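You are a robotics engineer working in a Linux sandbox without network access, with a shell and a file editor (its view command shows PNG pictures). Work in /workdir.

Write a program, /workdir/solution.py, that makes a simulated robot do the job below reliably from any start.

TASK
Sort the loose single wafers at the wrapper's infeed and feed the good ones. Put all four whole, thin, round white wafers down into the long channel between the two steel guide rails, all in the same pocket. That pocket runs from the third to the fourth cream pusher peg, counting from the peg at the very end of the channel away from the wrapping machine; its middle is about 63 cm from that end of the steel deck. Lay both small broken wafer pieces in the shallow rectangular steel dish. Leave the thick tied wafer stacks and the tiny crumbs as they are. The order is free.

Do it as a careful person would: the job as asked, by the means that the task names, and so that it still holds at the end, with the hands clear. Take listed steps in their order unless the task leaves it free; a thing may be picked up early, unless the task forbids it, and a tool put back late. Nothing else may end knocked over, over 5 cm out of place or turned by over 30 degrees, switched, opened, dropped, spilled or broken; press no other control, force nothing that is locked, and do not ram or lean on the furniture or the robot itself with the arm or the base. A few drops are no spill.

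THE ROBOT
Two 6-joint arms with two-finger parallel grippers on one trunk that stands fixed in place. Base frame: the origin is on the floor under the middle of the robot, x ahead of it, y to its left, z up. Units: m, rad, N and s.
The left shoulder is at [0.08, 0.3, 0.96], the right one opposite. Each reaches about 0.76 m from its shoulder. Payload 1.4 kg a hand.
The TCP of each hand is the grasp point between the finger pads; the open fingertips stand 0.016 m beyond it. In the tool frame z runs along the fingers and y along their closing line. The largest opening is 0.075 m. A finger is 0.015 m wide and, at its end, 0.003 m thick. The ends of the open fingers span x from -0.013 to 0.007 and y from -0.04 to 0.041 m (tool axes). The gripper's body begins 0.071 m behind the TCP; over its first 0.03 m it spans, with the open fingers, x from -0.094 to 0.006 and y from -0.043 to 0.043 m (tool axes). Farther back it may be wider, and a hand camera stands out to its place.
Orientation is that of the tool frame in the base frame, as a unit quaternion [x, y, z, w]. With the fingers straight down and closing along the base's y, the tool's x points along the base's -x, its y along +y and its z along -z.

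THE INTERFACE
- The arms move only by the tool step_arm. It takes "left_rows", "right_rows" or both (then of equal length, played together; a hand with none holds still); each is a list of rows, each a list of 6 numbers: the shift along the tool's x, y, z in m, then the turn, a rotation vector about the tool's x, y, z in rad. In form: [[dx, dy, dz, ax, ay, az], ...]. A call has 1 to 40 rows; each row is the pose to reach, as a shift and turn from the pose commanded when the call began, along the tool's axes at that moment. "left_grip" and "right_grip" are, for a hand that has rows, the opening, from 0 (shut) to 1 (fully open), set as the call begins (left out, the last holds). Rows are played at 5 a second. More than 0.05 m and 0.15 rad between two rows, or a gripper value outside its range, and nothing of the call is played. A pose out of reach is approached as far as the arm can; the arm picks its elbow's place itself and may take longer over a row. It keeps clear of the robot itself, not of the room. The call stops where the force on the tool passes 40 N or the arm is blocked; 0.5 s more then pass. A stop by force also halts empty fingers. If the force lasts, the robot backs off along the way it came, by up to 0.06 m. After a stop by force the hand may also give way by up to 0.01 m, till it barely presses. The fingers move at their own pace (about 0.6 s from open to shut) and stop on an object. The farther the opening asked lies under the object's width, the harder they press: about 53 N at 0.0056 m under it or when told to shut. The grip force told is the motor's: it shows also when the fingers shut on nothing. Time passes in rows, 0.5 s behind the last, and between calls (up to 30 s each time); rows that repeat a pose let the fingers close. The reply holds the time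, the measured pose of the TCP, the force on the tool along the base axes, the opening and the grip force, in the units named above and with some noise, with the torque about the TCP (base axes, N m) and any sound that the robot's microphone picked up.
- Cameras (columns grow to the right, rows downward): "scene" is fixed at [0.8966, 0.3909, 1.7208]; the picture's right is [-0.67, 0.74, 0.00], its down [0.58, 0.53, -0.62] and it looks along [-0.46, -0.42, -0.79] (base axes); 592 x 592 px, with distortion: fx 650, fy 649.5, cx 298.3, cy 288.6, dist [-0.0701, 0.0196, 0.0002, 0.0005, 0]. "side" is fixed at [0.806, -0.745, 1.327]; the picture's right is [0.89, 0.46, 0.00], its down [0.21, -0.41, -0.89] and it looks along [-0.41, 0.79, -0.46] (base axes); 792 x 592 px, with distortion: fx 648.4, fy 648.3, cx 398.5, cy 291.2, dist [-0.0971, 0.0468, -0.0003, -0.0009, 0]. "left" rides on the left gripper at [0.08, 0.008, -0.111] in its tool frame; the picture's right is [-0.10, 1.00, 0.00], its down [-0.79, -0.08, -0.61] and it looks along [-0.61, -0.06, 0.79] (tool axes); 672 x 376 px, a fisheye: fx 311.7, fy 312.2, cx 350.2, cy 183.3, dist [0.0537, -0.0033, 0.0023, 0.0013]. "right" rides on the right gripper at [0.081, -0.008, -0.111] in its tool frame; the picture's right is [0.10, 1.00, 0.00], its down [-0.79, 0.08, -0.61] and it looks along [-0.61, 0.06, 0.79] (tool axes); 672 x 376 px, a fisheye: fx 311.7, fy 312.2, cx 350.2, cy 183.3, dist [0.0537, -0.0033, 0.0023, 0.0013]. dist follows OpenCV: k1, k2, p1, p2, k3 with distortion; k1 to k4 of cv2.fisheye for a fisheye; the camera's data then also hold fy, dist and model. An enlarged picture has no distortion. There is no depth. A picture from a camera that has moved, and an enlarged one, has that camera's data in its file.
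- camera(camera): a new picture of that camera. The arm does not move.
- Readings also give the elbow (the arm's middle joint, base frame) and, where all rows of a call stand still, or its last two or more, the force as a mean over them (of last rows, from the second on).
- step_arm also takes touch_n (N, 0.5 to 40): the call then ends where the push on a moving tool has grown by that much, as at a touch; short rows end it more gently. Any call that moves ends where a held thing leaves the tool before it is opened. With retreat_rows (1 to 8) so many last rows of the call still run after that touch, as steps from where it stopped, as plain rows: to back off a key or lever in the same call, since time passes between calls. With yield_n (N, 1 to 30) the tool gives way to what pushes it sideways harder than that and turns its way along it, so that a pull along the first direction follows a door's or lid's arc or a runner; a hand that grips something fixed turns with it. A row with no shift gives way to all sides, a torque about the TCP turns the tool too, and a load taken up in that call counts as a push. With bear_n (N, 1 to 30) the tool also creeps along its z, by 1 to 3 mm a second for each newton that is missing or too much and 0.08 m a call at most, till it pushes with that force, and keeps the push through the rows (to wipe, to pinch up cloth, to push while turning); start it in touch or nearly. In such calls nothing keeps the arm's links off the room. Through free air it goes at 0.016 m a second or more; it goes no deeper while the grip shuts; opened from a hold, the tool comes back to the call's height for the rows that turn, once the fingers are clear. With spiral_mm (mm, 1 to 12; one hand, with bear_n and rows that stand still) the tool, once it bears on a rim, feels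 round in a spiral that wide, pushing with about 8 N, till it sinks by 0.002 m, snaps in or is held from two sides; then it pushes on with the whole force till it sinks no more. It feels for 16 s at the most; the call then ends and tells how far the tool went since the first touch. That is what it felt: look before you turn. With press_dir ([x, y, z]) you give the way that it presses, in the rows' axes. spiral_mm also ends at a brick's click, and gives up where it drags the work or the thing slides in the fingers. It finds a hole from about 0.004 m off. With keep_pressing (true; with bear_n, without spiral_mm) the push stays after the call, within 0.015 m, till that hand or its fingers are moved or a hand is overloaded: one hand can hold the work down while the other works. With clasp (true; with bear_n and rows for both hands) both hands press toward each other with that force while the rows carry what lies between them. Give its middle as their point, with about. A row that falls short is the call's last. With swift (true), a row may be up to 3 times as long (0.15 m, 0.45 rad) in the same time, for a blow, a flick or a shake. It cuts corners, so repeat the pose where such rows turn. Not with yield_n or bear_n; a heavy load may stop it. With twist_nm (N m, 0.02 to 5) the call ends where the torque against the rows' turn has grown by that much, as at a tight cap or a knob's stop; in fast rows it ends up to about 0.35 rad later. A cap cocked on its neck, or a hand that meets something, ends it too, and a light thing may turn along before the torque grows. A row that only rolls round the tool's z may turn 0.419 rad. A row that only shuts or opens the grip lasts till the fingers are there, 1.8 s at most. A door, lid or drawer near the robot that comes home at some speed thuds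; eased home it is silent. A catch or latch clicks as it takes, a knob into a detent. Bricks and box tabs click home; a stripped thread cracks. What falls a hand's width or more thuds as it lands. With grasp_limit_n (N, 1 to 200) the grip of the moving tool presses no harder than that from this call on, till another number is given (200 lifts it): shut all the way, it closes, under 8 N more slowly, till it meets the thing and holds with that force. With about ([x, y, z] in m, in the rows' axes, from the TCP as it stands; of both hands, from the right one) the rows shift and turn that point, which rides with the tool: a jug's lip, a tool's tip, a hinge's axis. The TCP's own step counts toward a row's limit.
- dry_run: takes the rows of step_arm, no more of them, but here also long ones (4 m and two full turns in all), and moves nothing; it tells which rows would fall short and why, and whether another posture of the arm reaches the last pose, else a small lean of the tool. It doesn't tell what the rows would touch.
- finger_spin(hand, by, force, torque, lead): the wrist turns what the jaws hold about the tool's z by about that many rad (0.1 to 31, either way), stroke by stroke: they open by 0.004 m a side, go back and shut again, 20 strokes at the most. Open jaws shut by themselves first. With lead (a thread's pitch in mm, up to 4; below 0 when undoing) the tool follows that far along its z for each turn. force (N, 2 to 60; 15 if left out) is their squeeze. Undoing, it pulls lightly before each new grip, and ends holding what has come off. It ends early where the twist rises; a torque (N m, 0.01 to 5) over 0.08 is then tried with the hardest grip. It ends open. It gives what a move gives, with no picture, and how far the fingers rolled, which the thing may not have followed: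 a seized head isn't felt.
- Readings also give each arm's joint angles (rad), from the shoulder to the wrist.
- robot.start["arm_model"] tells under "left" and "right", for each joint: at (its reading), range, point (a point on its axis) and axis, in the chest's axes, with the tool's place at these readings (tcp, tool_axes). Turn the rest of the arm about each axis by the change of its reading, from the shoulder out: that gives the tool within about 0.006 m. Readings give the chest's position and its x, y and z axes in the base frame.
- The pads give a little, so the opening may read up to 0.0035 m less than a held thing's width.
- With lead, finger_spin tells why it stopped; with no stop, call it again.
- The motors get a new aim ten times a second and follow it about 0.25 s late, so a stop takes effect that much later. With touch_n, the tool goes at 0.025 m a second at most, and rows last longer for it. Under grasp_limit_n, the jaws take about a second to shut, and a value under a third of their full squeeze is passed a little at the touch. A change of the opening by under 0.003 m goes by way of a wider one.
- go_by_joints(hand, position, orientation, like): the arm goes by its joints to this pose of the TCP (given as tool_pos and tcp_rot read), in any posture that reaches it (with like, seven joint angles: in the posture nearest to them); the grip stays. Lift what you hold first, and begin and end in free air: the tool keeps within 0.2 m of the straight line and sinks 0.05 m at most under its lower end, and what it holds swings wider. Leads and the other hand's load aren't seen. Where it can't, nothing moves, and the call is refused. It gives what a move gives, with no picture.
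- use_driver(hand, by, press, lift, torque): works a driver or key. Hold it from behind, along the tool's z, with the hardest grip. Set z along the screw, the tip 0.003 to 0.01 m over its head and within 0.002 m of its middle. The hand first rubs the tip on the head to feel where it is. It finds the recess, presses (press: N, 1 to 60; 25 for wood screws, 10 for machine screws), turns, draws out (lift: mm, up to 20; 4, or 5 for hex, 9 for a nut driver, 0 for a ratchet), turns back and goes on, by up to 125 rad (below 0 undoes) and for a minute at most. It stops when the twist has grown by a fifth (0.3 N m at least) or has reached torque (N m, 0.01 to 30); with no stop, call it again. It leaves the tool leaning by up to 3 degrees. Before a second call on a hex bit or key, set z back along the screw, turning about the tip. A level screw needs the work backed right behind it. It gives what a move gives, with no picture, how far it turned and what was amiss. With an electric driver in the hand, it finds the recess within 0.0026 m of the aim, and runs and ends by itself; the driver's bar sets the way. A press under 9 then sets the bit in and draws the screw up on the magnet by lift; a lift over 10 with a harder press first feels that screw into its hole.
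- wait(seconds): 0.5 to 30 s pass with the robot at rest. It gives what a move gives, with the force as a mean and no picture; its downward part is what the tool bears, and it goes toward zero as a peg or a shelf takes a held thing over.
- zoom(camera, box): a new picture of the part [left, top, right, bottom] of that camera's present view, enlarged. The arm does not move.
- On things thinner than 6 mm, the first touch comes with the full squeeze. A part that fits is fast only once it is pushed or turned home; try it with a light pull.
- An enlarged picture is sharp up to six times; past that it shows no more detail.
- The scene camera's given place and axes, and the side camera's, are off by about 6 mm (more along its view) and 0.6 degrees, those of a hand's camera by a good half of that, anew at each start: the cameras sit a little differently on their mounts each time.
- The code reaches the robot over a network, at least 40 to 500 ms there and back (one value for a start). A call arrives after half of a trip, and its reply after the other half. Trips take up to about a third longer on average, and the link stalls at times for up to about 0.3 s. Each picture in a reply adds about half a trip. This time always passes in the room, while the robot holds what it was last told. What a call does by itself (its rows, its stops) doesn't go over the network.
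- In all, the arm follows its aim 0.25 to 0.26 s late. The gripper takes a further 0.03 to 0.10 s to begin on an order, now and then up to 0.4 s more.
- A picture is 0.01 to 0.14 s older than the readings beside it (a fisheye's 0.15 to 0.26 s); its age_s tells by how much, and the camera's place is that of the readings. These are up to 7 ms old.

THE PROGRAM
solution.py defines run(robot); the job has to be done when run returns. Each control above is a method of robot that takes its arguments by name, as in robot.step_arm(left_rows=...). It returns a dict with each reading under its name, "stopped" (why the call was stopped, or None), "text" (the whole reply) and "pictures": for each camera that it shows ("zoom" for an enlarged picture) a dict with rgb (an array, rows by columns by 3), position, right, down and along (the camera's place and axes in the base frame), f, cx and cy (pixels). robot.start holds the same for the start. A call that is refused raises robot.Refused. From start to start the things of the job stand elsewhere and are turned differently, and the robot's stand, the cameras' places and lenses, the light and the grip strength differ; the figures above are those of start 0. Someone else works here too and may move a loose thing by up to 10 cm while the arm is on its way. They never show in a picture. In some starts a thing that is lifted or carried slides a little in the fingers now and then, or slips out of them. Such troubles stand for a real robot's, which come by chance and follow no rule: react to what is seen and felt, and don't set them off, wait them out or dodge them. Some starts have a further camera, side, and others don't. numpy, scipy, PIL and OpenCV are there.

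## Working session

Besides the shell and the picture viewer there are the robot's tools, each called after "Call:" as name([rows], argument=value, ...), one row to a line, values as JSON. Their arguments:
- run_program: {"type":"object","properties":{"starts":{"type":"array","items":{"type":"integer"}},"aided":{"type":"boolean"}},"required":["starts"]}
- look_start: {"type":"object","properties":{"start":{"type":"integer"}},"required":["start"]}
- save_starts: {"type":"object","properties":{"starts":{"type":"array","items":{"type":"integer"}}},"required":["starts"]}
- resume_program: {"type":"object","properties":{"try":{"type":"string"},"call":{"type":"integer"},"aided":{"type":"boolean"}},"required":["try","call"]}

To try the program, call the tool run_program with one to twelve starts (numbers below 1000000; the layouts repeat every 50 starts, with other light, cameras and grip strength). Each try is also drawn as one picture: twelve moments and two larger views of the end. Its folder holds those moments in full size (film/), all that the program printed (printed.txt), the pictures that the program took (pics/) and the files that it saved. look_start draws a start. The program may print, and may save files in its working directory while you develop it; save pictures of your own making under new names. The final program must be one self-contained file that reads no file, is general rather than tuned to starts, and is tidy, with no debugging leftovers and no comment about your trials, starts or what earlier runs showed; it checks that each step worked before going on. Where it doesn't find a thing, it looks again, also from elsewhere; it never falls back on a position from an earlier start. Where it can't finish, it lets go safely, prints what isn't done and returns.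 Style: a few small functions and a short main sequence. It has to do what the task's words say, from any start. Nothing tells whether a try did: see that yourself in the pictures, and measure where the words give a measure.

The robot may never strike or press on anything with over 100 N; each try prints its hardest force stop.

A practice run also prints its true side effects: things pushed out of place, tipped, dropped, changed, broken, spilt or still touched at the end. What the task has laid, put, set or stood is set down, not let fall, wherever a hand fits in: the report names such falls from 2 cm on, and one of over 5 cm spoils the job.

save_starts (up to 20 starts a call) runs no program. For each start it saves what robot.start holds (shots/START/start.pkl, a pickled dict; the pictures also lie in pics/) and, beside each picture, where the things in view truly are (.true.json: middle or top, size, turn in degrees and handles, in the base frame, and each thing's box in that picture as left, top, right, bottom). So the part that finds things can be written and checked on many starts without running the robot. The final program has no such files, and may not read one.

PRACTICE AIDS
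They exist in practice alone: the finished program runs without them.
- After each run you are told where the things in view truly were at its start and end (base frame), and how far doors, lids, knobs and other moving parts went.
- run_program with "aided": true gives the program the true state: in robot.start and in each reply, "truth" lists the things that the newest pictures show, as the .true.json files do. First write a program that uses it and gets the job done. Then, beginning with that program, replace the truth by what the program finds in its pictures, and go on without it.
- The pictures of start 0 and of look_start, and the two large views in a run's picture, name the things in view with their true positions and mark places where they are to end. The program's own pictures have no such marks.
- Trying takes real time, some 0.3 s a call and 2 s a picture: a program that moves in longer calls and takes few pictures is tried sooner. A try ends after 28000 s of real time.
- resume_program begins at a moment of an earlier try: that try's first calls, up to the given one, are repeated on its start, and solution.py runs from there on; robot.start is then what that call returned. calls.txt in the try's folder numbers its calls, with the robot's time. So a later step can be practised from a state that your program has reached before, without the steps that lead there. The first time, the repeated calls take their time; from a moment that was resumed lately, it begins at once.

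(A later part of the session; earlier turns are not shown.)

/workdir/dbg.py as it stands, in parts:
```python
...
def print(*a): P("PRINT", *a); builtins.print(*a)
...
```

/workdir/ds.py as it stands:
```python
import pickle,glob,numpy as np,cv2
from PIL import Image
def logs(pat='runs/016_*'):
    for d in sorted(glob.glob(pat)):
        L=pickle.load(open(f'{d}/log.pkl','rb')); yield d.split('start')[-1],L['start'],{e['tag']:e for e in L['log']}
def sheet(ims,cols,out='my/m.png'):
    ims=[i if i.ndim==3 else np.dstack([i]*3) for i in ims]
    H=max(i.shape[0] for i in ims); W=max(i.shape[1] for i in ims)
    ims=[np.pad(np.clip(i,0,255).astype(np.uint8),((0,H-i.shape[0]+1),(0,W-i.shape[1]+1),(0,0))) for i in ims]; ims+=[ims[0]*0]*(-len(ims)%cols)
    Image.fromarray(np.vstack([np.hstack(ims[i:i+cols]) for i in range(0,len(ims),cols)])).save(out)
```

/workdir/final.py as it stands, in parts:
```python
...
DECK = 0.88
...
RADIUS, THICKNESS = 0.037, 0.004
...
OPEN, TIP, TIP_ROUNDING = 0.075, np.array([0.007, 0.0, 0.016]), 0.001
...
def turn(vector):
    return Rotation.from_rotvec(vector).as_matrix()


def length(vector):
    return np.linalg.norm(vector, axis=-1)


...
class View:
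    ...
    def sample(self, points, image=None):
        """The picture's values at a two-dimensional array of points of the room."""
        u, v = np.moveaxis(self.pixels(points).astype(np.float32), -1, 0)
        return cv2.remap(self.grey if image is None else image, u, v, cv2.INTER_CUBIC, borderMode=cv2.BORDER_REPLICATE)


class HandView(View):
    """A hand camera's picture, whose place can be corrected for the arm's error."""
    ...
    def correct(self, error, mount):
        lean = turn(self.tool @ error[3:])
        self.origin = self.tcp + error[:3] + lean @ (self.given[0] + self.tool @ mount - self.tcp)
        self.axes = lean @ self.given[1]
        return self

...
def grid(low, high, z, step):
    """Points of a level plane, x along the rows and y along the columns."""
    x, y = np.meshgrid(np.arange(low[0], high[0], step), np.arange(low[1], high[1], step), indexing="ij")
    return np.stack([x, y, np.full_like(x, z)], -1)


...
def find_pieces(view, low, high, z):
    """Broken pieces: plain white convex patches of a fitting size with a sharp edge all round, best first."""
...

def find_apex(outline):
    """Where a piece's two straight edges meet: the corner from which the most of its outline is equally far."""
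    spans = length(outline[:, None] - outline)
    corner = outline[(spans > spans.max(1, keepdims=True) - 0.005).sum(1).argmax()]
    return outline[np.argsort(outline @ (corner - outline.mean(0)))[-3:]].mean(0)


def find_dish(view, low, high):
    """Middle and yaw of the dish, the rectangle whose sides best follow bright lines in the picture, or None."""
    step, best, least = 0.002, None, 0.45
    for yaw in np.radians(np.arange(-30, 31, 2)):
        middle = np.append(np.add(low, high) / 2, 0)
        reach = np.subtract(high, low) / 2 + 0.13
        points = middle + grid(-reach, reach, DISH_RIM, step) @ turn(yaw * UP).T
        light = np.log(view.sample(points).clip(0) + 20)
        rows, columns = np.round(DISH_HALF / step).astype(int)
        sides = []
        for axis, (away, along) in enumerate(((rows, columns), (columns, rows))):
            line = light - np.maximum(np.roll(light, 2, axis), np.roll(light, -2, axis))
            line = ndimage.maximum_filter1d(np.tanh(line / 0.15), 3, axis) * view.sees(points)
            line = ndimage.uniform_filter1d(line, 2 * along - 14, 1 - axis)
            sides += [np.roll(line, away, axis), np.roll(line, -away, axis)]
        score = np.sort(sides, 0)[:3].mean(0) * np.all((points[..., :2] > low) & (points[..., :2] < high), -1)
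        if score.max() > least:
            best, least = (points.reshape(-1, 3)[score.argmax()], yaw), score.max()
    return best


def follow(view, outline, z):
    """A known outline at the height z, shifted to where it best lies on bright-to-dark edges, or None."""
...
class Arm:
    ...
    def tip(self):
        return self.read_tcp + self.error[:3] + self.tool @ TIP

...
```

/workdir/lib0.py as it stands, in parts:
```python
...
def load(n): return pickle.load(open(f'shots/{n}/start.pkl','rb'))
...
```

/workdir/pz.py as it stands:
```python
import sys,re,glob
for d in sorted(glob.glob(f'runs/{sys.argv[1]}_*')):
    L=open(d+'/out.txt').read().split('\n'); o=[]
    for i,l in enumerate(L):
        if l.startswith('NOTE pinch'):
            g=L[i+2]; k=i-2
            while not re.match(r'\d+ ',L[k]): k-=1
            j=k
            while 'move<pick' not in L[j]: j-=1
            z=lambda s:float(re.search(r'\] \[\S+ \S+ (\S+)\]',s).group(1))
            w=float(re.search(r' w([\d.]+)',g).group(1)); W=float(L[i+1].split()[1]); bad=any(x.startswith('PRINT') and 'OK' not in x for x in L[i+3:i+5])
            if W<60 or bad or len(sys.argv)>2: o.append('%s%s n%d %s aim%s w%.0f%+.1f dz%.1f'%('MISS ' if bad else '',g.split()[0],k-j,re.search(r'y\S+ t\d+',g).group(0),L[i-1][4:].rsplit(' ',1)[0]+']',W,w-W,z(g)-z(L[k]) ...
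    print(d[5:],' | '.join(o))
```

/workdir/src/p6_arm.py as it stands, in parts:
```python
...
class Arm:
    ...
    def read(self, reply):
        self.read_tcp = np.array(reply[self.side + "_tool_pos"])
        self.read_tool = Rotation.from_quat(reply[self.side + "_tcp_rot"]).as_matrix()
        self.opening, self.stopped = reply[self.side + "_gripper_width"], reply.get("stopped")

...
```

```bash
cd /workdir; cat lv.py; python3 - <<'E'
import pickle
d=pickle.load(open('runs/036_start76/log.pkl','rb'))
print([(e['tag'],e['where']) for e in d['log']][:40])
for t in d['start']['truth']:
    if 'broken' in t['name']: print(t)
E
```

```text
import pickle,sys,cv2,numpy as np
from ds import sheet
# lv.py cols dir:filter ... ; crops hand pictures round the fingertips
cols=int(sys.argv[1]); ims=[]
for a in sys.argv[2:]:
    d,f=a.split(':'); L=pickle.load(open(f'runs/{d}/log.pkl','rb'))['log']
    for e in L:
        if any((k.isdigit() and e['tag']==k) or (not k.isdigit() and (k in e['tag'] or e['where'].startswith(k))) for k in f.split(',')):
            im=e['pic']['rgb']
            if e['cam'] in('left','right') and im.shape[1]==672: im=im[::-1,::-1]; im=im[100:330,170:500] if cols>3 else cv2.resize(im,None,fx=.75,fy=.75,interpolation=cv2.INTER_AREA)
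            else: im=cv2.resize(im,None,fx=(330 if cols>3 else 500)/im.shape[1],fy=(330 if cols>3 else 500)/im.shape[1],interpolation=cv2.INTER_AREA)
            im=im.copy(); cv2.putText(im,d[-2:]+' '+e['tag'],(3,14),0,0.5,(255,255,0),1); ims.append(im)
sheet(ims,cols)
[('5', 'look<look'), ('8', 'look<look'), ('11', 'look<look'), ('14', 'look<look'), ('18', 'look<look'), ('21', 'look<look'), ('25', 'look<look'), ('28', 'look<look'), ('35', 'pick<bin_piece'), ('40', 'pick<bin_piece'), ('48', 'look<look'), ('51', 'look<look'), ('54', 'look<look'), ('61', 'pick<bin_piece'), ('70', 'pick<bin_piece'), ('82', 'pick<bin_piece'), ('90', 'look<look'), ('93', 'look<look'), ('96', 'look<look'), ('105', 'pick<bin_piece'), ('124', 'pick<bin_piece'), ('131', 'look<look'), ('134', 'look<look'), ('137', 'look<look'), ('144', 'pick<bin_piece'), ('155', 'pick<bin_piece'), ('163', 'look<look'), ('166', 'look<look'), ('171', 'look<look'), ('174', 'look<look'), ('177', 'look<look'), ('185', 'pick<bin_piece'), ('194', 'pick<bin_piece'), ('205', 'pick<bin_piece'), ('213', 'look<look'), ('217', 'look<look'), ('220', 'look<look'), ('227', 'pick<bin_piece'), ('239', 'pick<bin_piece'), ('245', 'pick<bin_piece')]
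{'name': 'broken wafer', 'centre': [0.542, 0.031, 0.882], 'size': [0.033, 0.036, 0.004], 'yaw': -72.0, 'tilt': 0, 'foot_top_z': [0.88, 0.884]}
{'name': 'broken wafer', 'centre': [0.552, 0.098, 0.882], 'size': [0.046, 0.037, 0.004], 'yaw': 96.0, 'tilt': 0, 'foot_top_z': [0.88, 0.884]}
```

```bash
cd /workdir; cat src/p1*.py; for n in 031 032 033 034 035; do python3 pz.py $n; done
```

```text
# ---------------------------------------------------------------- seeing

class View:
    """A picture together with its lens and the place that it was taken from."""

    def __init__(self, picture):
        self.picture = picture
        self.rgb = np.asarray(picture["rgb"], np.float32)
        self.grey = self.rgb.mean(2)
        self.origin = np.array(picture["position"], float)
        self.axes = np.array([picture["right"], picture["down"], picture["along"]], float).T

    def pixels(self, points):
        lens = self.picture
        x, y, z = np.moveaxis((points - self.origin) @ self.axes, -1, 0)
        off, z = np.hypot(x, y) + 1e-9, np.maximum(z, 1e-3)
        if lens.get("model") == "fisheye":
            angle = np.arctan2(off, z)
            scale = angle * np.polyval([*lens["dist"][::-1], 1], angle ** 2) / off
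        else:
            k1, k2 = lens.get("dist", (0, 0))[:2]
            scale = np.polyval([k2, k1, 1], np.minimum(off / z, 1.2) ** 2) / z
        return np.stack([lens["f"] * scale * x + lens["cx"], lens.get("fy", lens["f"]) * scale * y + lens["cy"]], -1)

    def sees(self, points):
        uv = self.pixels(points)
        return np.all((uv > 2) & (uv < np.array(self.grey.shape[::-1]) - 3), -1)

    def sample(self, points, image=None):
        """The picture's values at a two-dimensional array of points of the room."""
        u, v = np.moveaxis(self.pixels(points).astype(np.float32), -1, 0)
        return cv2.remap(self.grey if image is None else image, u, v, cv2.INTER_CUBIC, borderMode=cv2.BORDER_REPLICATE)


class HandView(View):
    """A hand camera's picture, whose place can be corrected for the arm's error."""

    def __init__(self, picture, tcp, tool):
        super().__init__(picture)
        self.tcp, self.tool, self.given = tcp, tool, (self.origin, self.axes)

    def correct(self, error, mount):
        lean = turn(self.tool @ error[3:])
        self.origin = self.tcp + error[:3] + lean @ (self.given[0] + self.tool @ mount - self.tcp)
        self.axes = lean @ self.given[1]
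        return self

    def rays(self, points):
        return (points - self.origin) @ self.axes

    def land(self, rays, z):
        """Where rays, in the camera's axes, meet the height z."""
        rays = rays @ self.axes.T
        return self.origin + rays * ((z - self.origin[2]) / rays[..., 2:])


def grid(low, high, z, step):
    """Points of a level plane, x along the rows and y along the columns."""
    x, y = np.meshgrid(np.arange(low[0], high[0], step), np.arange(low[1], high[1], step), indexing="ij")
    return np.stack([x, y, np.full_like(x, z)], -1)


def peaks(score, size, least, most):
    """Indices of the highest local maxima, best first."""
    found = np.argwhere((score == ndimage.maximum_filter(score, size)) & (score > least))
    return sorted(map(tuple, found), key=lambda at: -score[at])[:most]


def apex(score, at):
    """Where a peak lies between the cells of its grid."""
    around = np.pad(score, 1, "edge")[at[0]:at[0] + 3, at[1]:at[1] + 3]
    return np.array([(c - a) / (2 * (2 * b - a - c) + 1e-6) for a, b, c in (around[:, 1], around[1])])


def trace_rim(view, middle, slack):
    """Sharp bright-to-dark edges about a wafer's radius from a point, with their noise in metres."""
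    radii = np.arange(RADIUS - slack, RADIUS + slack, 0.00025)
    rim = middle + RADIUS * SPOKES
    ahead, aside = (view.pixels(rim + 0.001 * way) - view.pixels(rim) for way in (SPOKES, np.cross(UP, SPOKES)))
    pixel = 0.001 * length(aside) / np.abs(ahead[:, 0] * aside[:, 1] - ahead[:, 1] * aside[:, 0])
    points = middle + radii[None, :, None] * SPOKES[:, None]
    step = (1.2 * pixel[:, None] * SPOKES)[:, None]
    inner, outer = view.sample(points - step), view.sample(points + step)
    face = np.median(view.sample(middle + RADIUS * np.array([0.3, 0.6])[None, :, None] * SPOKES[:, None]))
    drop = np.where(inner > 0.7 * face, inner - outer, 0) / face
    rim = points[np.arange(len(points)), drop.argmax(1)]
    good = (drop.max(1) > 0.1) & view.sees(rim)
    return rim[good], np.hypot(0.4 * pixel[good], 0.0005)


def fit_ellipse(rim, noise, middle):
    """Middle of a slightly warped circle through the rim's points, and which points lie on it."""
    angle = np.arctan2(*(rim - middle)[:, 1::-1].T)
    terms = np.stack([np.cos(angle), np.sin(angle), np.ones_like(angle), np.cos(2 * angle), np.sin(2 * angle)], 1)
    misfit, weight = length(rim - middle) - RADIUS, np.ones(len(rim))
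    for _ in range(12):
        shape = np.linalg.solve(terms.T * weight @ terms + np.diag([0.01, 0.01, 0.1, 0.1, 0.1]), terms.T * weight @ misfit)
        error = (misfit - terms @ shape) / noise
        weight = 1 / (1 + (error / 1.5) ** 2)
    return middle + [*shape[:2], 0], np.abs(error) < 2.5


def crispness(view, outline, middle):
    """How sharp a white patch's edge is and how uneven its face; glare and mirror images are soft or blotchy."""
    uv, apart = view.pixels(outline), len(outline) // 50 + 1
    normal = (np.roll(uv, apart, 0) - np.roll(uv, -apart, 0))[:, ::-1] * [1, -1]
    normal *= np.sign(np.sum(normal * (uv - uv.mean(0)))) / (length(normal)[:, None] + 1e-9)
    across = (uv[:, None] + np.array([-4, -1.5, 1.5, 4])[:, None] * normal[:, None]).astype(np.float32)
    deep, inner, outer, beyond = cv2.remap(view.grey, across, None, cv2.INTER_LINEAR).T
    spots = np.array([0.2, 0.4, 0.6])[:, None, None] * (outline - middle)
    face, spots = view.sample(middle + spots).ravel(), spots.reshape(-1, 3)
    face = face - spots @ np.linalg.lstsq(spots, face - face.mean(), rcond=1e-3)[0]   # less a shadow's even slope
    white = max(np.median(face), 140)
    sharp = np.percentile(inner - outer - np.maximum(outer - beyond, 0) - np.maximum(deep - inner, 0), 30) / white
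    return sharp, np.percentile(np.abs(face - white), 90) / white


def find_wafers(view, low, high, z):
    """Whole wafers whose top lies near the height z, each as its middle, its rim's points and their noise."""
    points = grid(np.subtract(low, 0.05), np.add(high, 0.05), z, 0.002)
    slope = np.gradient(ndimage.gaussian_filter(view.sample(points), 1.2))
    slope = slope * view.sees(points) / (np.hypot(*slope) + 4)
    offset = np.mgrid[-25:26, -25:26] * 0.002
    radius = np.hypot(*offset) + 1e-9
    ring = np.exp(-0.5 * ((radius - RADIUS) / 0.0035) ** 2)
    score = -sum(cv2.filter2D(s, -1, o / radius * ring / ring.sum()) for s, o in zip(slope, offset))
    found = []
    for at in peaks(score, 15, 0.15, 10):
        middle = points[at]
        for slack in (0.012, 0.008):
            rim, noise = trace_rim(view, middle, slack)
            middle, good = fit_ellipse(rim, noise, middle)
        rim, noise, enough = rim[good], noise[good], max(27, 0.66 * view.sees(middle + RADIUS * SPOKES).sum())
        if len(rim) < enough or np.percentile(noise, 90) > 0.0019 or np.any((middle[:2] < low) | (middle[:2] > high)):
            continue
        sharp, rough = crispness(view, rim, middle)
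        if sharp > 0.2 and rough < 0.09 and all(length(middle - other[0]) > 0.04 for other in found):
            found.append((middle, rim, noise))
    return found


031_start11 35 n7 y-52 t18 aim[-0.3 -1.5] w32-1.4 dz-0.3 | 66 n7 y-20 t18 aim[-1.2 0.9] w32+0.1 dz-0.3
031_start12 MISS 84 n40 y-53 t22 aim[-1.8 -1.2] w32-8.8 dz0.3 | 133 n11 y-60 t20 aim[0.7 -1.8] w32-0.7 dz-0.2 | 169 n12 y26 t34 aim[-0.2 1.2] w32-1.1 dz-0.2
031_start13 MISS 34 n14 y-11 t19 aim[-1.2 0.4] w32-6.2 dz-0.1 | 59 n9 y-39 t19 aim[-0.5 -0.1] w32-1.0 dz0.0 | 87 n4 y37 t18 aim[-0.2 1.7] w33-0.8 dz-0.4
031_start14 MISS 55 n30 y-52 t19 aim[-0.9 2.3] w32-8.3 dz0.8 | 75 n6 y-12 t18 aim[-0.6 0.3] w31-0.4 dz-0.4 | 127 n23 y40 t18 aim[-0.4 0.6] w32-0.3 dz-0.6
031_start15 37 n14 y15 t18 aim[-0.1 0.2] w32-1.0 dz-0.2 | 57 n2 y-5 t27 aim[-0.0 0.5] w31+0.4 dz-0.5
031_start16 MISS 43 n22 y-9 t19 aim[0.9 0.2] w40-8.6 dz-0.3 | 68 n8 y-61 t18 aim[0.9 -1.5] w33-1.6 dz-0.2 | 103 n11 y-32 t18 aim[0.9 -0.7] w32-0.7 dz0.0
031_start17 MISS 33 n11 y-69 t19 aim[-0.4 1.1] w32-9.1 dz-0.3 | 58 n10 y-32 t18 aim[-0.4 0.2] w32-1.1 dz-0.5 | 121 n35 y34 t18 aim[-0.4 0.3] w34-2.4 dz-0.1
031_start18 57 n31 y-17 t18 aim[1.1 0.6] w32-1.1 dz-0.2 | 87 n6 y-36 t19 aim[0.5 -1.6] w32-0.3 dz-0.2
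031_start19 88 n55 y-52 t20 aim[-3.7 -1.1] w32-0.8 dz0.3 | MISS 160 n45 y27 t19 aim[-0.9 2.3] w32-8.9 dz0.7 | 186 n11 y23 t18 aim[-0.1 0.2] w32-0.9 dz-0.7
031_start24 93 n52 y-45 t18 aim[-0.1 -0.4] w32-0.9 dz0.1 | 129 n10 y-31 t18 aim[0.2 1.1] w32-0.2 dz-0.1
032_start10 
032_start11 
032_start12 
032_start17 
032_start19 
032_start24 
033_start11 43 n11 y-51 t19 aim[-0.7 -0.9] w32-0.7 dz-0.3 | 93 n24 y-12 t19 aim[1.0 0.0] w32-0.7 dz-0.1
033_start12 30 n2 y-60 t20 aim[1.1 1.8] w32-4.7 dz-0.1 | 64 n5 y23 t32 aim[-1.1 1.6] w32-0.1 dz-0.5 | MISS 330 n13 y-0 t34 aim[-1.1 -1.0] w74-9.0 dz0.2 | MISS 358 n8 y-1 t36 aim[-0.8 -1.3] w74-8.7 dz0.1 | MISS 426 n43 y-1 t37 aim[-7.0 -0.1] w74-9.0 dz0.1 | MISS 516 n45 y-2 t34 aim[-1.0 0.6] w74-8.8 dz0.3
033_start19 MISS 86 n45 y-56 t19 aim[1.4 0.9] w32-7.3 dz0.0 | MISS 148 n34 y-60 t20 aim[1.3 -1.4] w32-9.1 dz0.8 | 198 n26 y-31 t19 aim[-0.2 -1.1] w31-0.4 dz-0.1 | 267 n35 y24 t19 aim[-1.0 -2.2] w32-0.6 dz-0.5
033_start5 44 n13 y52 t18 aim[0.1 0.0] w32-1.3 dz-0.5 | 72 n2 y34 t19 aim[0.0 1.5] w32-0.4 dz-0.2
033_start61 43 n13 y-52 t18 aim[0.1 -1.3] w32-1.3 dz-0.2 | 79 n7 y-21 t18 aim[-1.1 1.0] w32-0.2 dz-0.1
034_start12 
035_start111 30 n2 y-51 t19 aim[-0.5 2.3] w32-0.6 dz0.0 | 82 n18 y-16 t18 aim[-1.1 0.4] w31+0.3 dz-0.1
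035_start12 35 n2 y-57 t21 aim[0.0 1.4] w32-4.3 dz-0.3 | 62 n2 y27 t36 aim[0.7 -1.2] w32-0.8 dz0.0
035_start23 MISS 33 n2 y-61 t19 aim[-0.3 -1.6] w32-9.0 dz-0.5 | 78 n20 y-41 t18 aim[-0.9 -0.9] w31-0.5 dz0.0 | MISS 107 n1 y-65 t18 aim[-1.3 -1.3] w32-7.2 dz0.3 | 134 n6 y48 t18 aim[1.1 0.9] w31-0.4 dz0.0
035_start26 44 n8 y33 t31 aim[0.4 1.7] w33-1.8 dz-1.1 | 96 n21 y25 t36 aim[-0.7 -0.3] w33-0.7 dz-0.9
035_start28 39 n11 y-5 t19 aim[0.1 1.7] w32-0.7 dz-0.1 | 84 n14 y35 t22 aim[-0.9 -0.8] w34-2.6 dz0.0
```

```bash
cd /workdir; cat > pv.py <<'E'
import pickle,sys,cv2,numpy as np,re
from ds import sheet
from final import *
# pv.py cols run:tag,tag  ortho views round a piece, with the outline, the apex and the finger pads
cols=int(sys.argv[1]); ims=[]
for a in sys.argv[2:]:
    d,f=a.split(':'); L=pickle.load(open(f'runs/{d}/log.pkl','rb'))['log']
    for e in L:
        if e['tag'] in f.split(','):
            v=HandView(e['pic'],e['p'],e['R']).correct(e['error'],e['mount'])
            tool=e['R']@turn(e['error'][3:]); tip=e['p']+e['error'][:3]+tool@TIP
            P=[t for t in e['truth'] if t['name']=='broken wafer']; t=min(P,key=lambda t:length(np.array(t['centre'])-tip)); c=np.array(t['centre'])
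            z=DECK+THICKNESS if tip[2]>0.89 else tip[2]-TIP_ROUNDING+THICKNESS
            s=0.00025; g=grid(c[:2]-0.045,c[:2]+0.045,z,s); im=v.sample(g,v.rgb).clip(0,255).astype(np.uint8).copy()
            px=lambda p:tuple(int(x) for x in np.round((p[:2]-c[:2]+0.045)/s)[::-1])
            for m,o in find_pieces(v,c[:2]-0.045,c[:2]+0.045,z):
                for p in o: cv2.circle(im,px(p),0,(255,0,0))
                cv2.circle(im,px(find_apex(o)),3,(0,0,255),-1)
            if tip[2]<0.89:
                for sg in(-1,1): cv2.circle(im,px(tip+sg*e['w']/2*tool[:,1]),3,(0,255,0),-1)
                cv2.line(im,px(tip-e['w']/2*tool[:,1]),px(tip+e['w']/2*tool[:,1]),(0,255,0),1)
            im=im[::-1,::-1].copy(); cv2.putText(im,d[-2:]+' '+e['tag'],(3,14),0,0.5,(255,255,0),1); ims.append(im)
sheet(ims,cols)
E
python3 pv.py 4 036_start76:25,35,40,51,82,93,137,155,177,205,220,245
```

```text
(no output)
```

View /workdir/my/m.png

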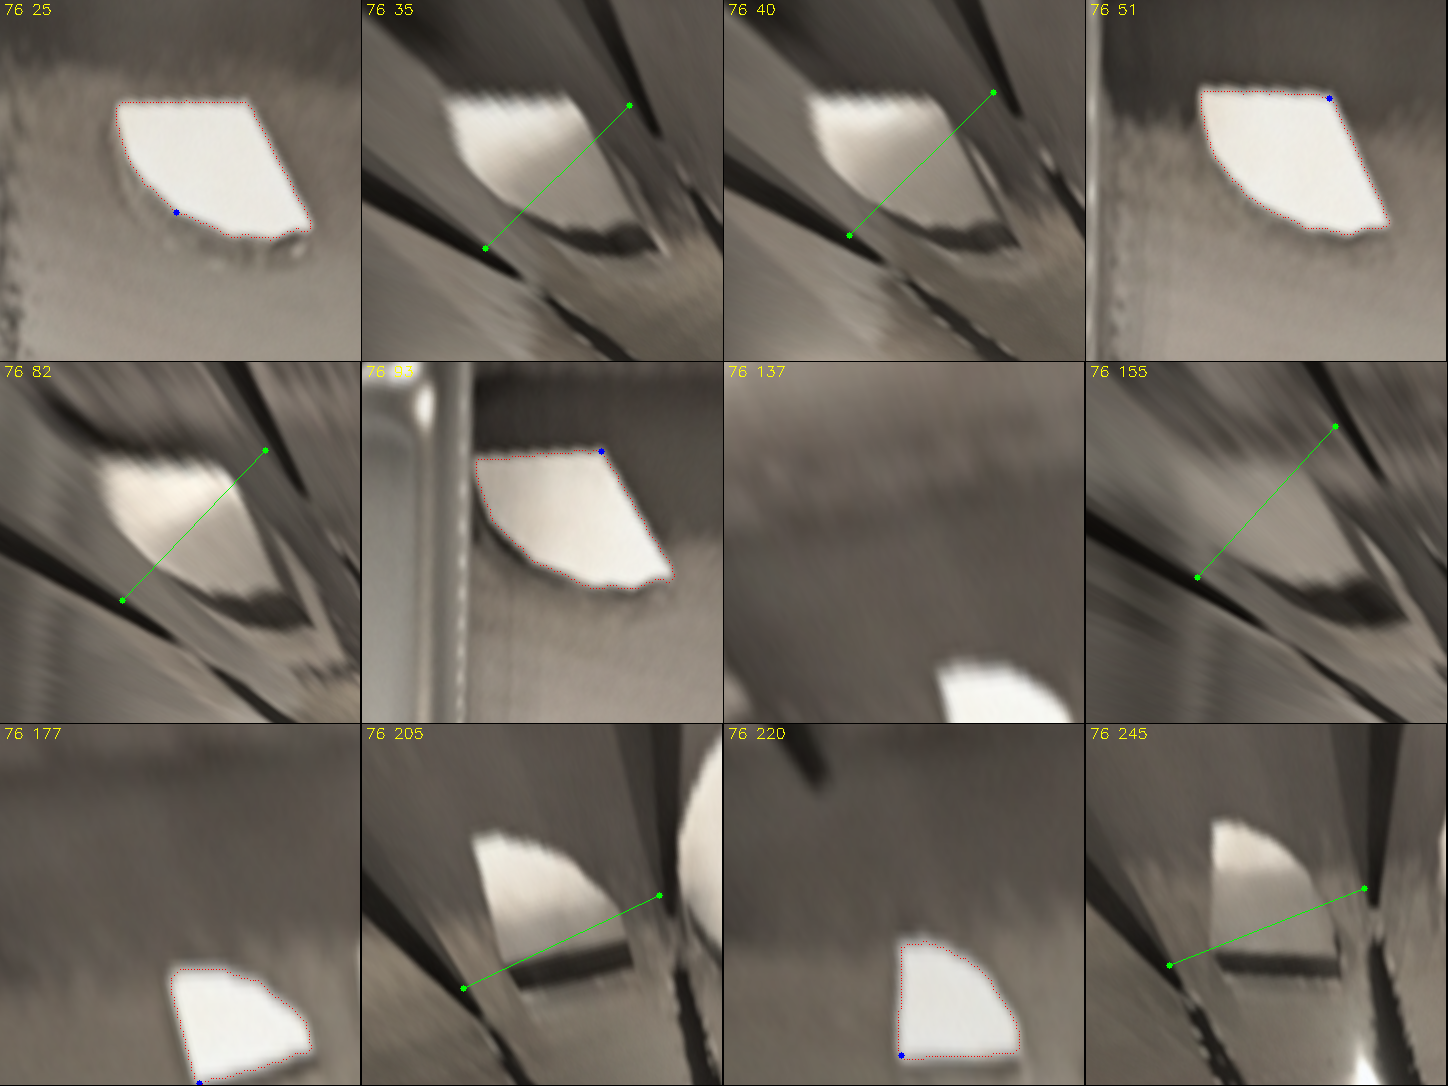

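```bash
cd /workdir; cat > lastpics.py <<'E'
import pickle,sys
# lastpics.py run:call ... -> tags of the hover picture and the last picture before that call
o=[]
for a in sys.argv[1:]:
    d,c=a.split(':'); L=pickle.load(open(f'runs/{d}/log.pkl','rb'))['log']; L=[e for e in L if e['tag'].isdigit() and int(e['tag'])<int(c)]
    hov=[l.split()[0] for l in open(f'runs/{d}/out.txt') if 'LOOK' in l and 'hover' in l and int(l.split()[0])<int(c)][-1]
    o.append(f"{d}:{hov},{L[-1]['tag']}")
print(' '.join(o))
E
python3 pv.py 4 $(python3 lastpics.py 036_start12:73 036_start12:97 035_start23:33 035_start23:107 033_start19:86 033_start19:148)
```

```text
(no output)
```

View /workdir/my/m.png

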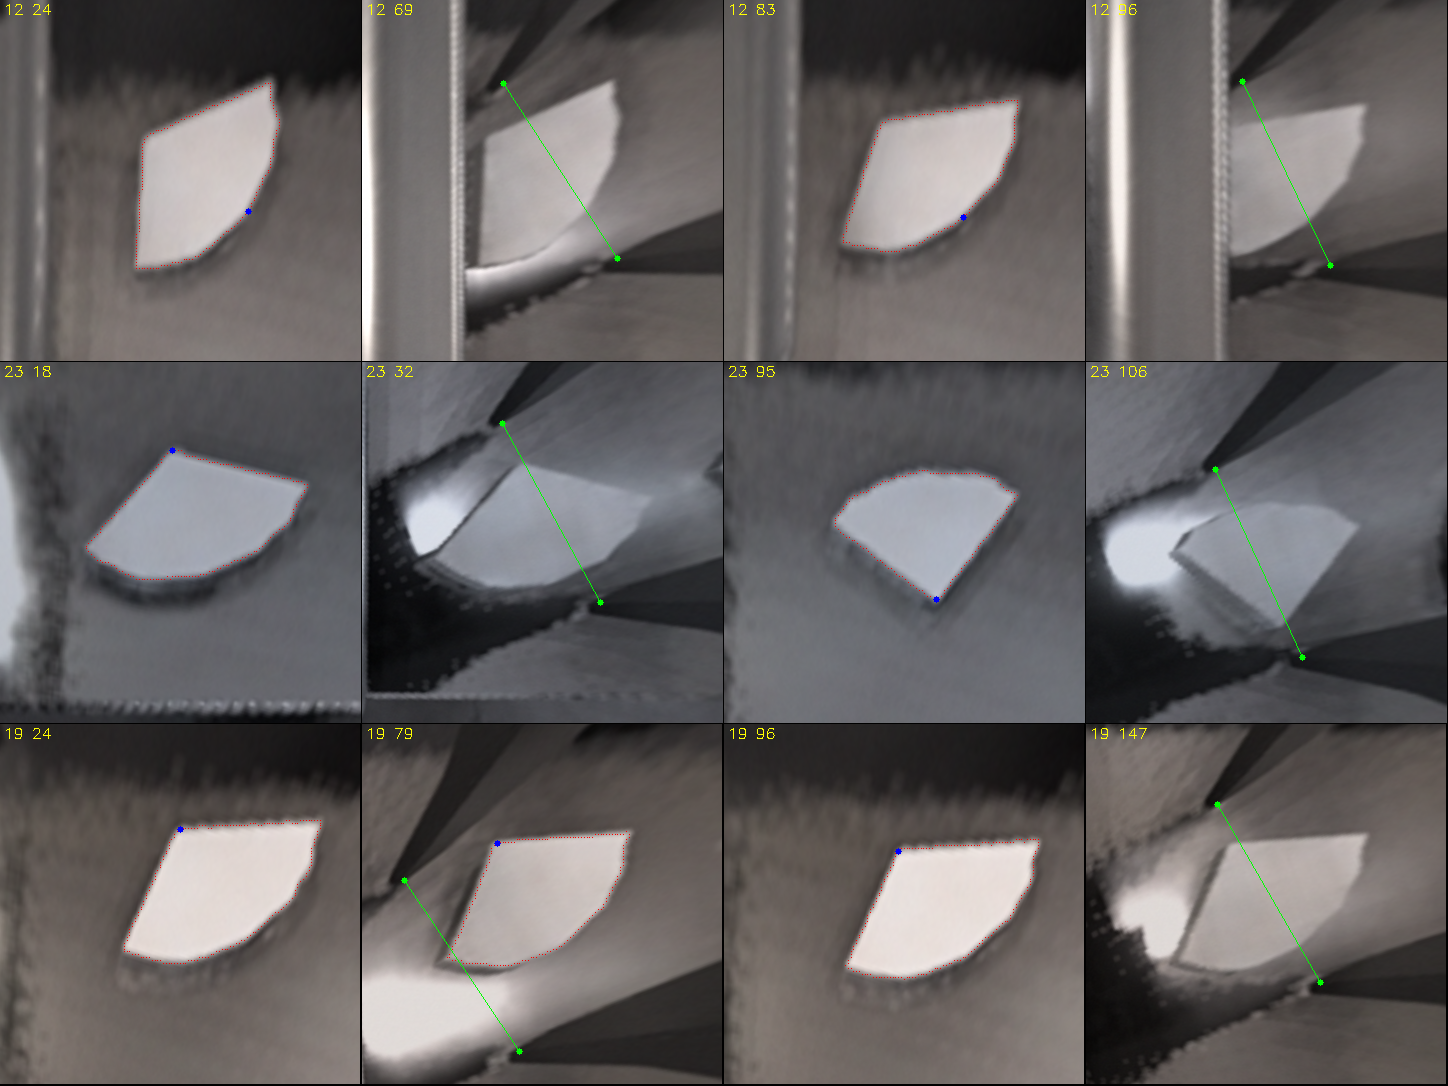

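```bash
cd /workdir; for a in 035_start23:33 035_start23:107 033_start19:148 036_start76:206 036_start76:251 036_start76:283; do d=${a%:*}; c=${a#*:}; echo == $a; grep -B14 -A3 "^$c l grip<hold" runs/$d/out.txt | grep -v glide\<pick | cut -c1-200 | tail -9; done; cat src/p3*.py
```

```text
== 035_start23:33
29 l feel<pick by[0 0 0] [524.5 210.8 881.3] y-61 t18 r0.6 w51.1 F[6 -1 3] b[-7.5 2.2 0.7] t0  
30 l feel<pick by[0 0 0] [524.5 210.8 881.2] y-61 t19 r0.8 w51.1 F[6 -2 4] b[-7.5 2.2 0.8] t0  
AIM [-0.3 -1.6 0.0]
NOTE pinch b[-7.5 2.2 0.8] t0 tip [524.5 210.8 881.2] w51.1
WIDTH 31.9
33 l grip<hold by[0 0 0] [522.3 209.4 880.7] y-61 t19 r0.5 w22.9 F[-2 0 1] b[-10.3 12.6 1.3] t0  
PRINT A piece was missed: the fingers did not get it.
34 l grip<withdraw by[0 0 0] [524.7 210.1 881.1] y-61 t19 r1.0 w33.0 F[1 -1 2] b[-12.7 11.9 0.9] t0  
35 l move<withdraw by[0 0 74] [524.6 211.0 952.9] y-62 t18 r0.3 w33.0 F[-6 1 -2]   
== 035_start23:107
103 l move<pick by[-1 -1 8] [530.4 147.9 893.9] y-65 t18 r-0.0 w51.8 F[4 -2 0] b[5.6 -1.9 -11.9] t0  
104 l feel<pick by[0 0 0] [530.8 147.8 883.0] y-65 t18 r0.4 w51.8 F[9 -2 4] b[5.2 -1.8 -1.0] t0  
AIM [-1.3 -1.3 0.0]
NOTE pinch b[5.2 -1.8 -1.0] t0 tip [530.8 147.8 883.0] w51.8
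WIDTH 31.7
107 l grip<hold by[0 0 0] [532.9 148.3 883.3] y-65 t18 r0.9 w24.5 F[-4 1 -1] b[-6.9 24.7 -1.3] t0  
PRINT A piece was missed: the fingers did not get it.
108 l grip<withdraw by[0 0 0] [532.7 147.6 883.2] y-65 t18 r0.9 w34.4 F[1 0 1] b[-6.7 25.4 -1.2] t0  
109 l move<withdraw by[0 1 72] [533.3 147.5 958.0] y-65 t22 r0.5 w34.4 F[-6 1 -2]   
== 033_start19:148
145 l feel<glide by[0 0 0] [455.5 130.0 879.3] y-60 t19 r0.7 w51.5 F[1 0 5] b[-2.5 1.0 2.7] t0  
AIM [1.3 -1.4 0.0]
NOTE pinch b[-2.5 0.9 2.6] t0 tip [455.5 130.1 879.4] w51.5
WIDTH 31.7
148 l grip<hold by[0 0 0] [457.4 128.7 880.1] y-60 t20 r0.9 w22.6 F[1 0 -1] b[-11.4 12.3 1.9] t0 STOP stopped in row 4 (left hand): the held thing left the tool; the commanded pose is now the measured
PRINT A piece was missed: the fingers did not get it.
149 l grip<withdraw by[0 0 0] [453.7 127.2 880.4] y-60 t20 r0.1 w32.9 F[0 0 1] b[-7.7 13.8 1.6] t0  
150 l move<withdraw by[0 0 75] [456.8 130.2 953.7] y-60 t18 r1.0 w32.9 F[-4 2 -2]   
== 036_start76:206
192 l feel<glide by[0 0 0] [534.4 24.1 881.7] y25 t35 r-0.5 w54.0 F[2 -3 5] b[7.6 6.9 0.3] t0  
203 l feel<glide by[0 0 0] [532.6 26.0 881.7] y25 t36 r-0.8 w54.3 F[-3 2 4] b[9.4 5.0 0.3] t0  
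AIM [-1.4 -0.6 0.0]
NOTE pinch b[9.4 5.0 0.2] t0 tip [532.6 26.0 881.8] w54.3
WIDTH 33.2
206 l grip<hold by[0 0 0] [530.1 30.5 880.9] y26 t36 r0.5 w24.2 F[1 -1 4] b[11.9 9.5 1.1] t0  
PRINT A piece was missed: the fingers did not get it.
207 l grip<withdraw by[0 0 0] [532.2 27.6 881.6] y25 t36 r-0.6 w34.3 F[3 -4 4] b[9.8 12.4 0.4] t0  
208 l move<withdraw by[-2 -1 73] [530.9 29.0 935.5] y26 t43 r1.5 w34.3 F[2 -2 0] b[11.1 11.0 -53.5] t0  
== 036_start76:251
243 l feel<glide by[0 0 0] [536.3 39.7 881.5] y22 t31 r-0.2 w52.3 F[5 -4 4] b[5.7 0.3 0.5] t0  
248 l feel<glide by[0 0 0] [536.3 39.1 881.0] y22 t30 r0.0 w52.3 F[4 -4 5] b[5.7 0.9 1.0] t0  
AIM [-1.3 0.2 0.0]
NOTE pinch b[5.7 0.9 1.0] t0 tip [536.3 39.1 881.0] w52.3
WIDTH 32.2
251 l grip<hold by[0 0 0] [537.1 40.5 880.6] y22 t31 r0.1 w24.0 F[0 0 3] b[55.9 10.5 1.4] t0  
PRINT A piece was missed: the fingers did not get it.
252 l grip<withdraw by[0 0 0] [538.3 38.8 881.2] y22 t31 r-0.4 w33.9 F[-1 0 2] b[54.7 12.2 0.8] t0  
253 l move<withdraw by[-3 -1 73] [536.1 38.6 932.8] y22 t38 r1.3 w33.9 F[0 1 -2]   
== 036_start76:283
271 l feel<pick by[0 0 0] [601.9 43.4 881.8] y24 t49 r-0.0 w51.3 F[4 -5 6] b[-8.9 7.6 0.2] t0  
280 l feel<glide by[0 0 0] [602.2 45.8 882.6] y23 t48 r-0.3 w51.2 F[5 -6 5] b[-9.2 5.2 -0.6] t0  
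AIM [-0.9 1.4 0.0]
NOTE pinch b[-9.1 5.2 -0.6] t0 tip [602.1 45.8 882.6] w51.2
WIDTH 31.4
283 l grip<hold by[0 0 0] [602.3 47.4 881.9] y23 t49 r-0.3 w22.6 F[-2 1 1] b[3.7 12.6 0.1] t0  
PRINT A piece was missed: the fingers did not get it.
284 l grip<withdraw by[0 0 0] [603.3 45.5 882.4] y23 t49 r-0.8 w32.3 F[3 -3 3] b[2.7 14.5 -0.4] t0  
285 l move<withdraw by[-1 -1 72] [602.3 50.7 935.3] y24 t53 r2.0 w32.4 F[6 -4 2] b[3.7 9.3 -53.3] t0  
def find_mount(views):
    """How far a hand's camera sits from its given place (tool axes), from the outline of the open fingertips."""
    outline = [(x, 0.0375, 0.016, 0, -1, 0) for x in np.linspace(-0.003, 0.006, 8)]
    outline += [(0.007, y, 0.016, 1, 0, 0) for y in (0.0385, 0.039, 0.0395)]
    outline += [(0.007, 0.0405 + 0.14 * s, 0.016 - s, 0.5, 0.8, 0) for s in np.linspace(0.002, 0.024, 10)]
    outline = np.concatenate([outline, np.multiply(outline, [1, -1, 1] * 2)])
    view = views[-1].correct(np.zeros(6), np.zeros(3))
    light = np.mean([np.log(each.grey + 10) for each in views], 0)
    best = np.zeros(3)
    for step, blur in ((0.0012, 0.0011), (0.0003, 0.0006)):
        shifts = best + step * np.mgrid[-10:11, -10:11, -12:13].reshape(3, -1).T
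        edge = outline[:, :3] - shifts[:, None]
        outer, inner = (view.sample(view.tcp + (edge + side * blur * outline[:, 3:]) @ view.tool.T, light)
                        for side in (1, -1))
        best = shifts[np.tanh((outer - inner) / 0.5).sum(1).argmax()]
    return best
```

```bash
cd /workdir; cat build.sh
python3 - <<'E'
import re
s=open('src/p4.py' if False else __import__('glob').glob('src/p4*.py')[0]).read()
old=s[s.index('def find_apex'):s.index('def find_dish')]
new='''def find_apex(outline):
    """Where a piece's two straight edges meet: the point from which its outline bulges least either way."""
    count, bulge = len(outline), 0
    for steps in (np.arange(count // 5), -np.arange(count // 5)):
        stretch = outline[(np.arange(count)[:, None] + steps) % count] - outline[:, None]
        bulge += length(np.cross(stretch, stretch[:, -1:])).sum(1)
    return outline[bulge.argmin()]


'''
open(__import__('glob').glob('src/p4*.py')[0],'w').write(s.replace(old,new))
E
./build.sh; python3 pv.py 6 036_start76:25,51,93,177,220 036_start12:24,83 035_start23:18,95 033_start19:24,96,79
```

```text
#!/bin/bash
cd /workdir; cat src/p*.py > final.py; cat final.py dbg.py $1 > solution.py; python3 -c "import ast;ast.parse(open('solution.py').read())"; wc -l final.py
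904 final.py
```

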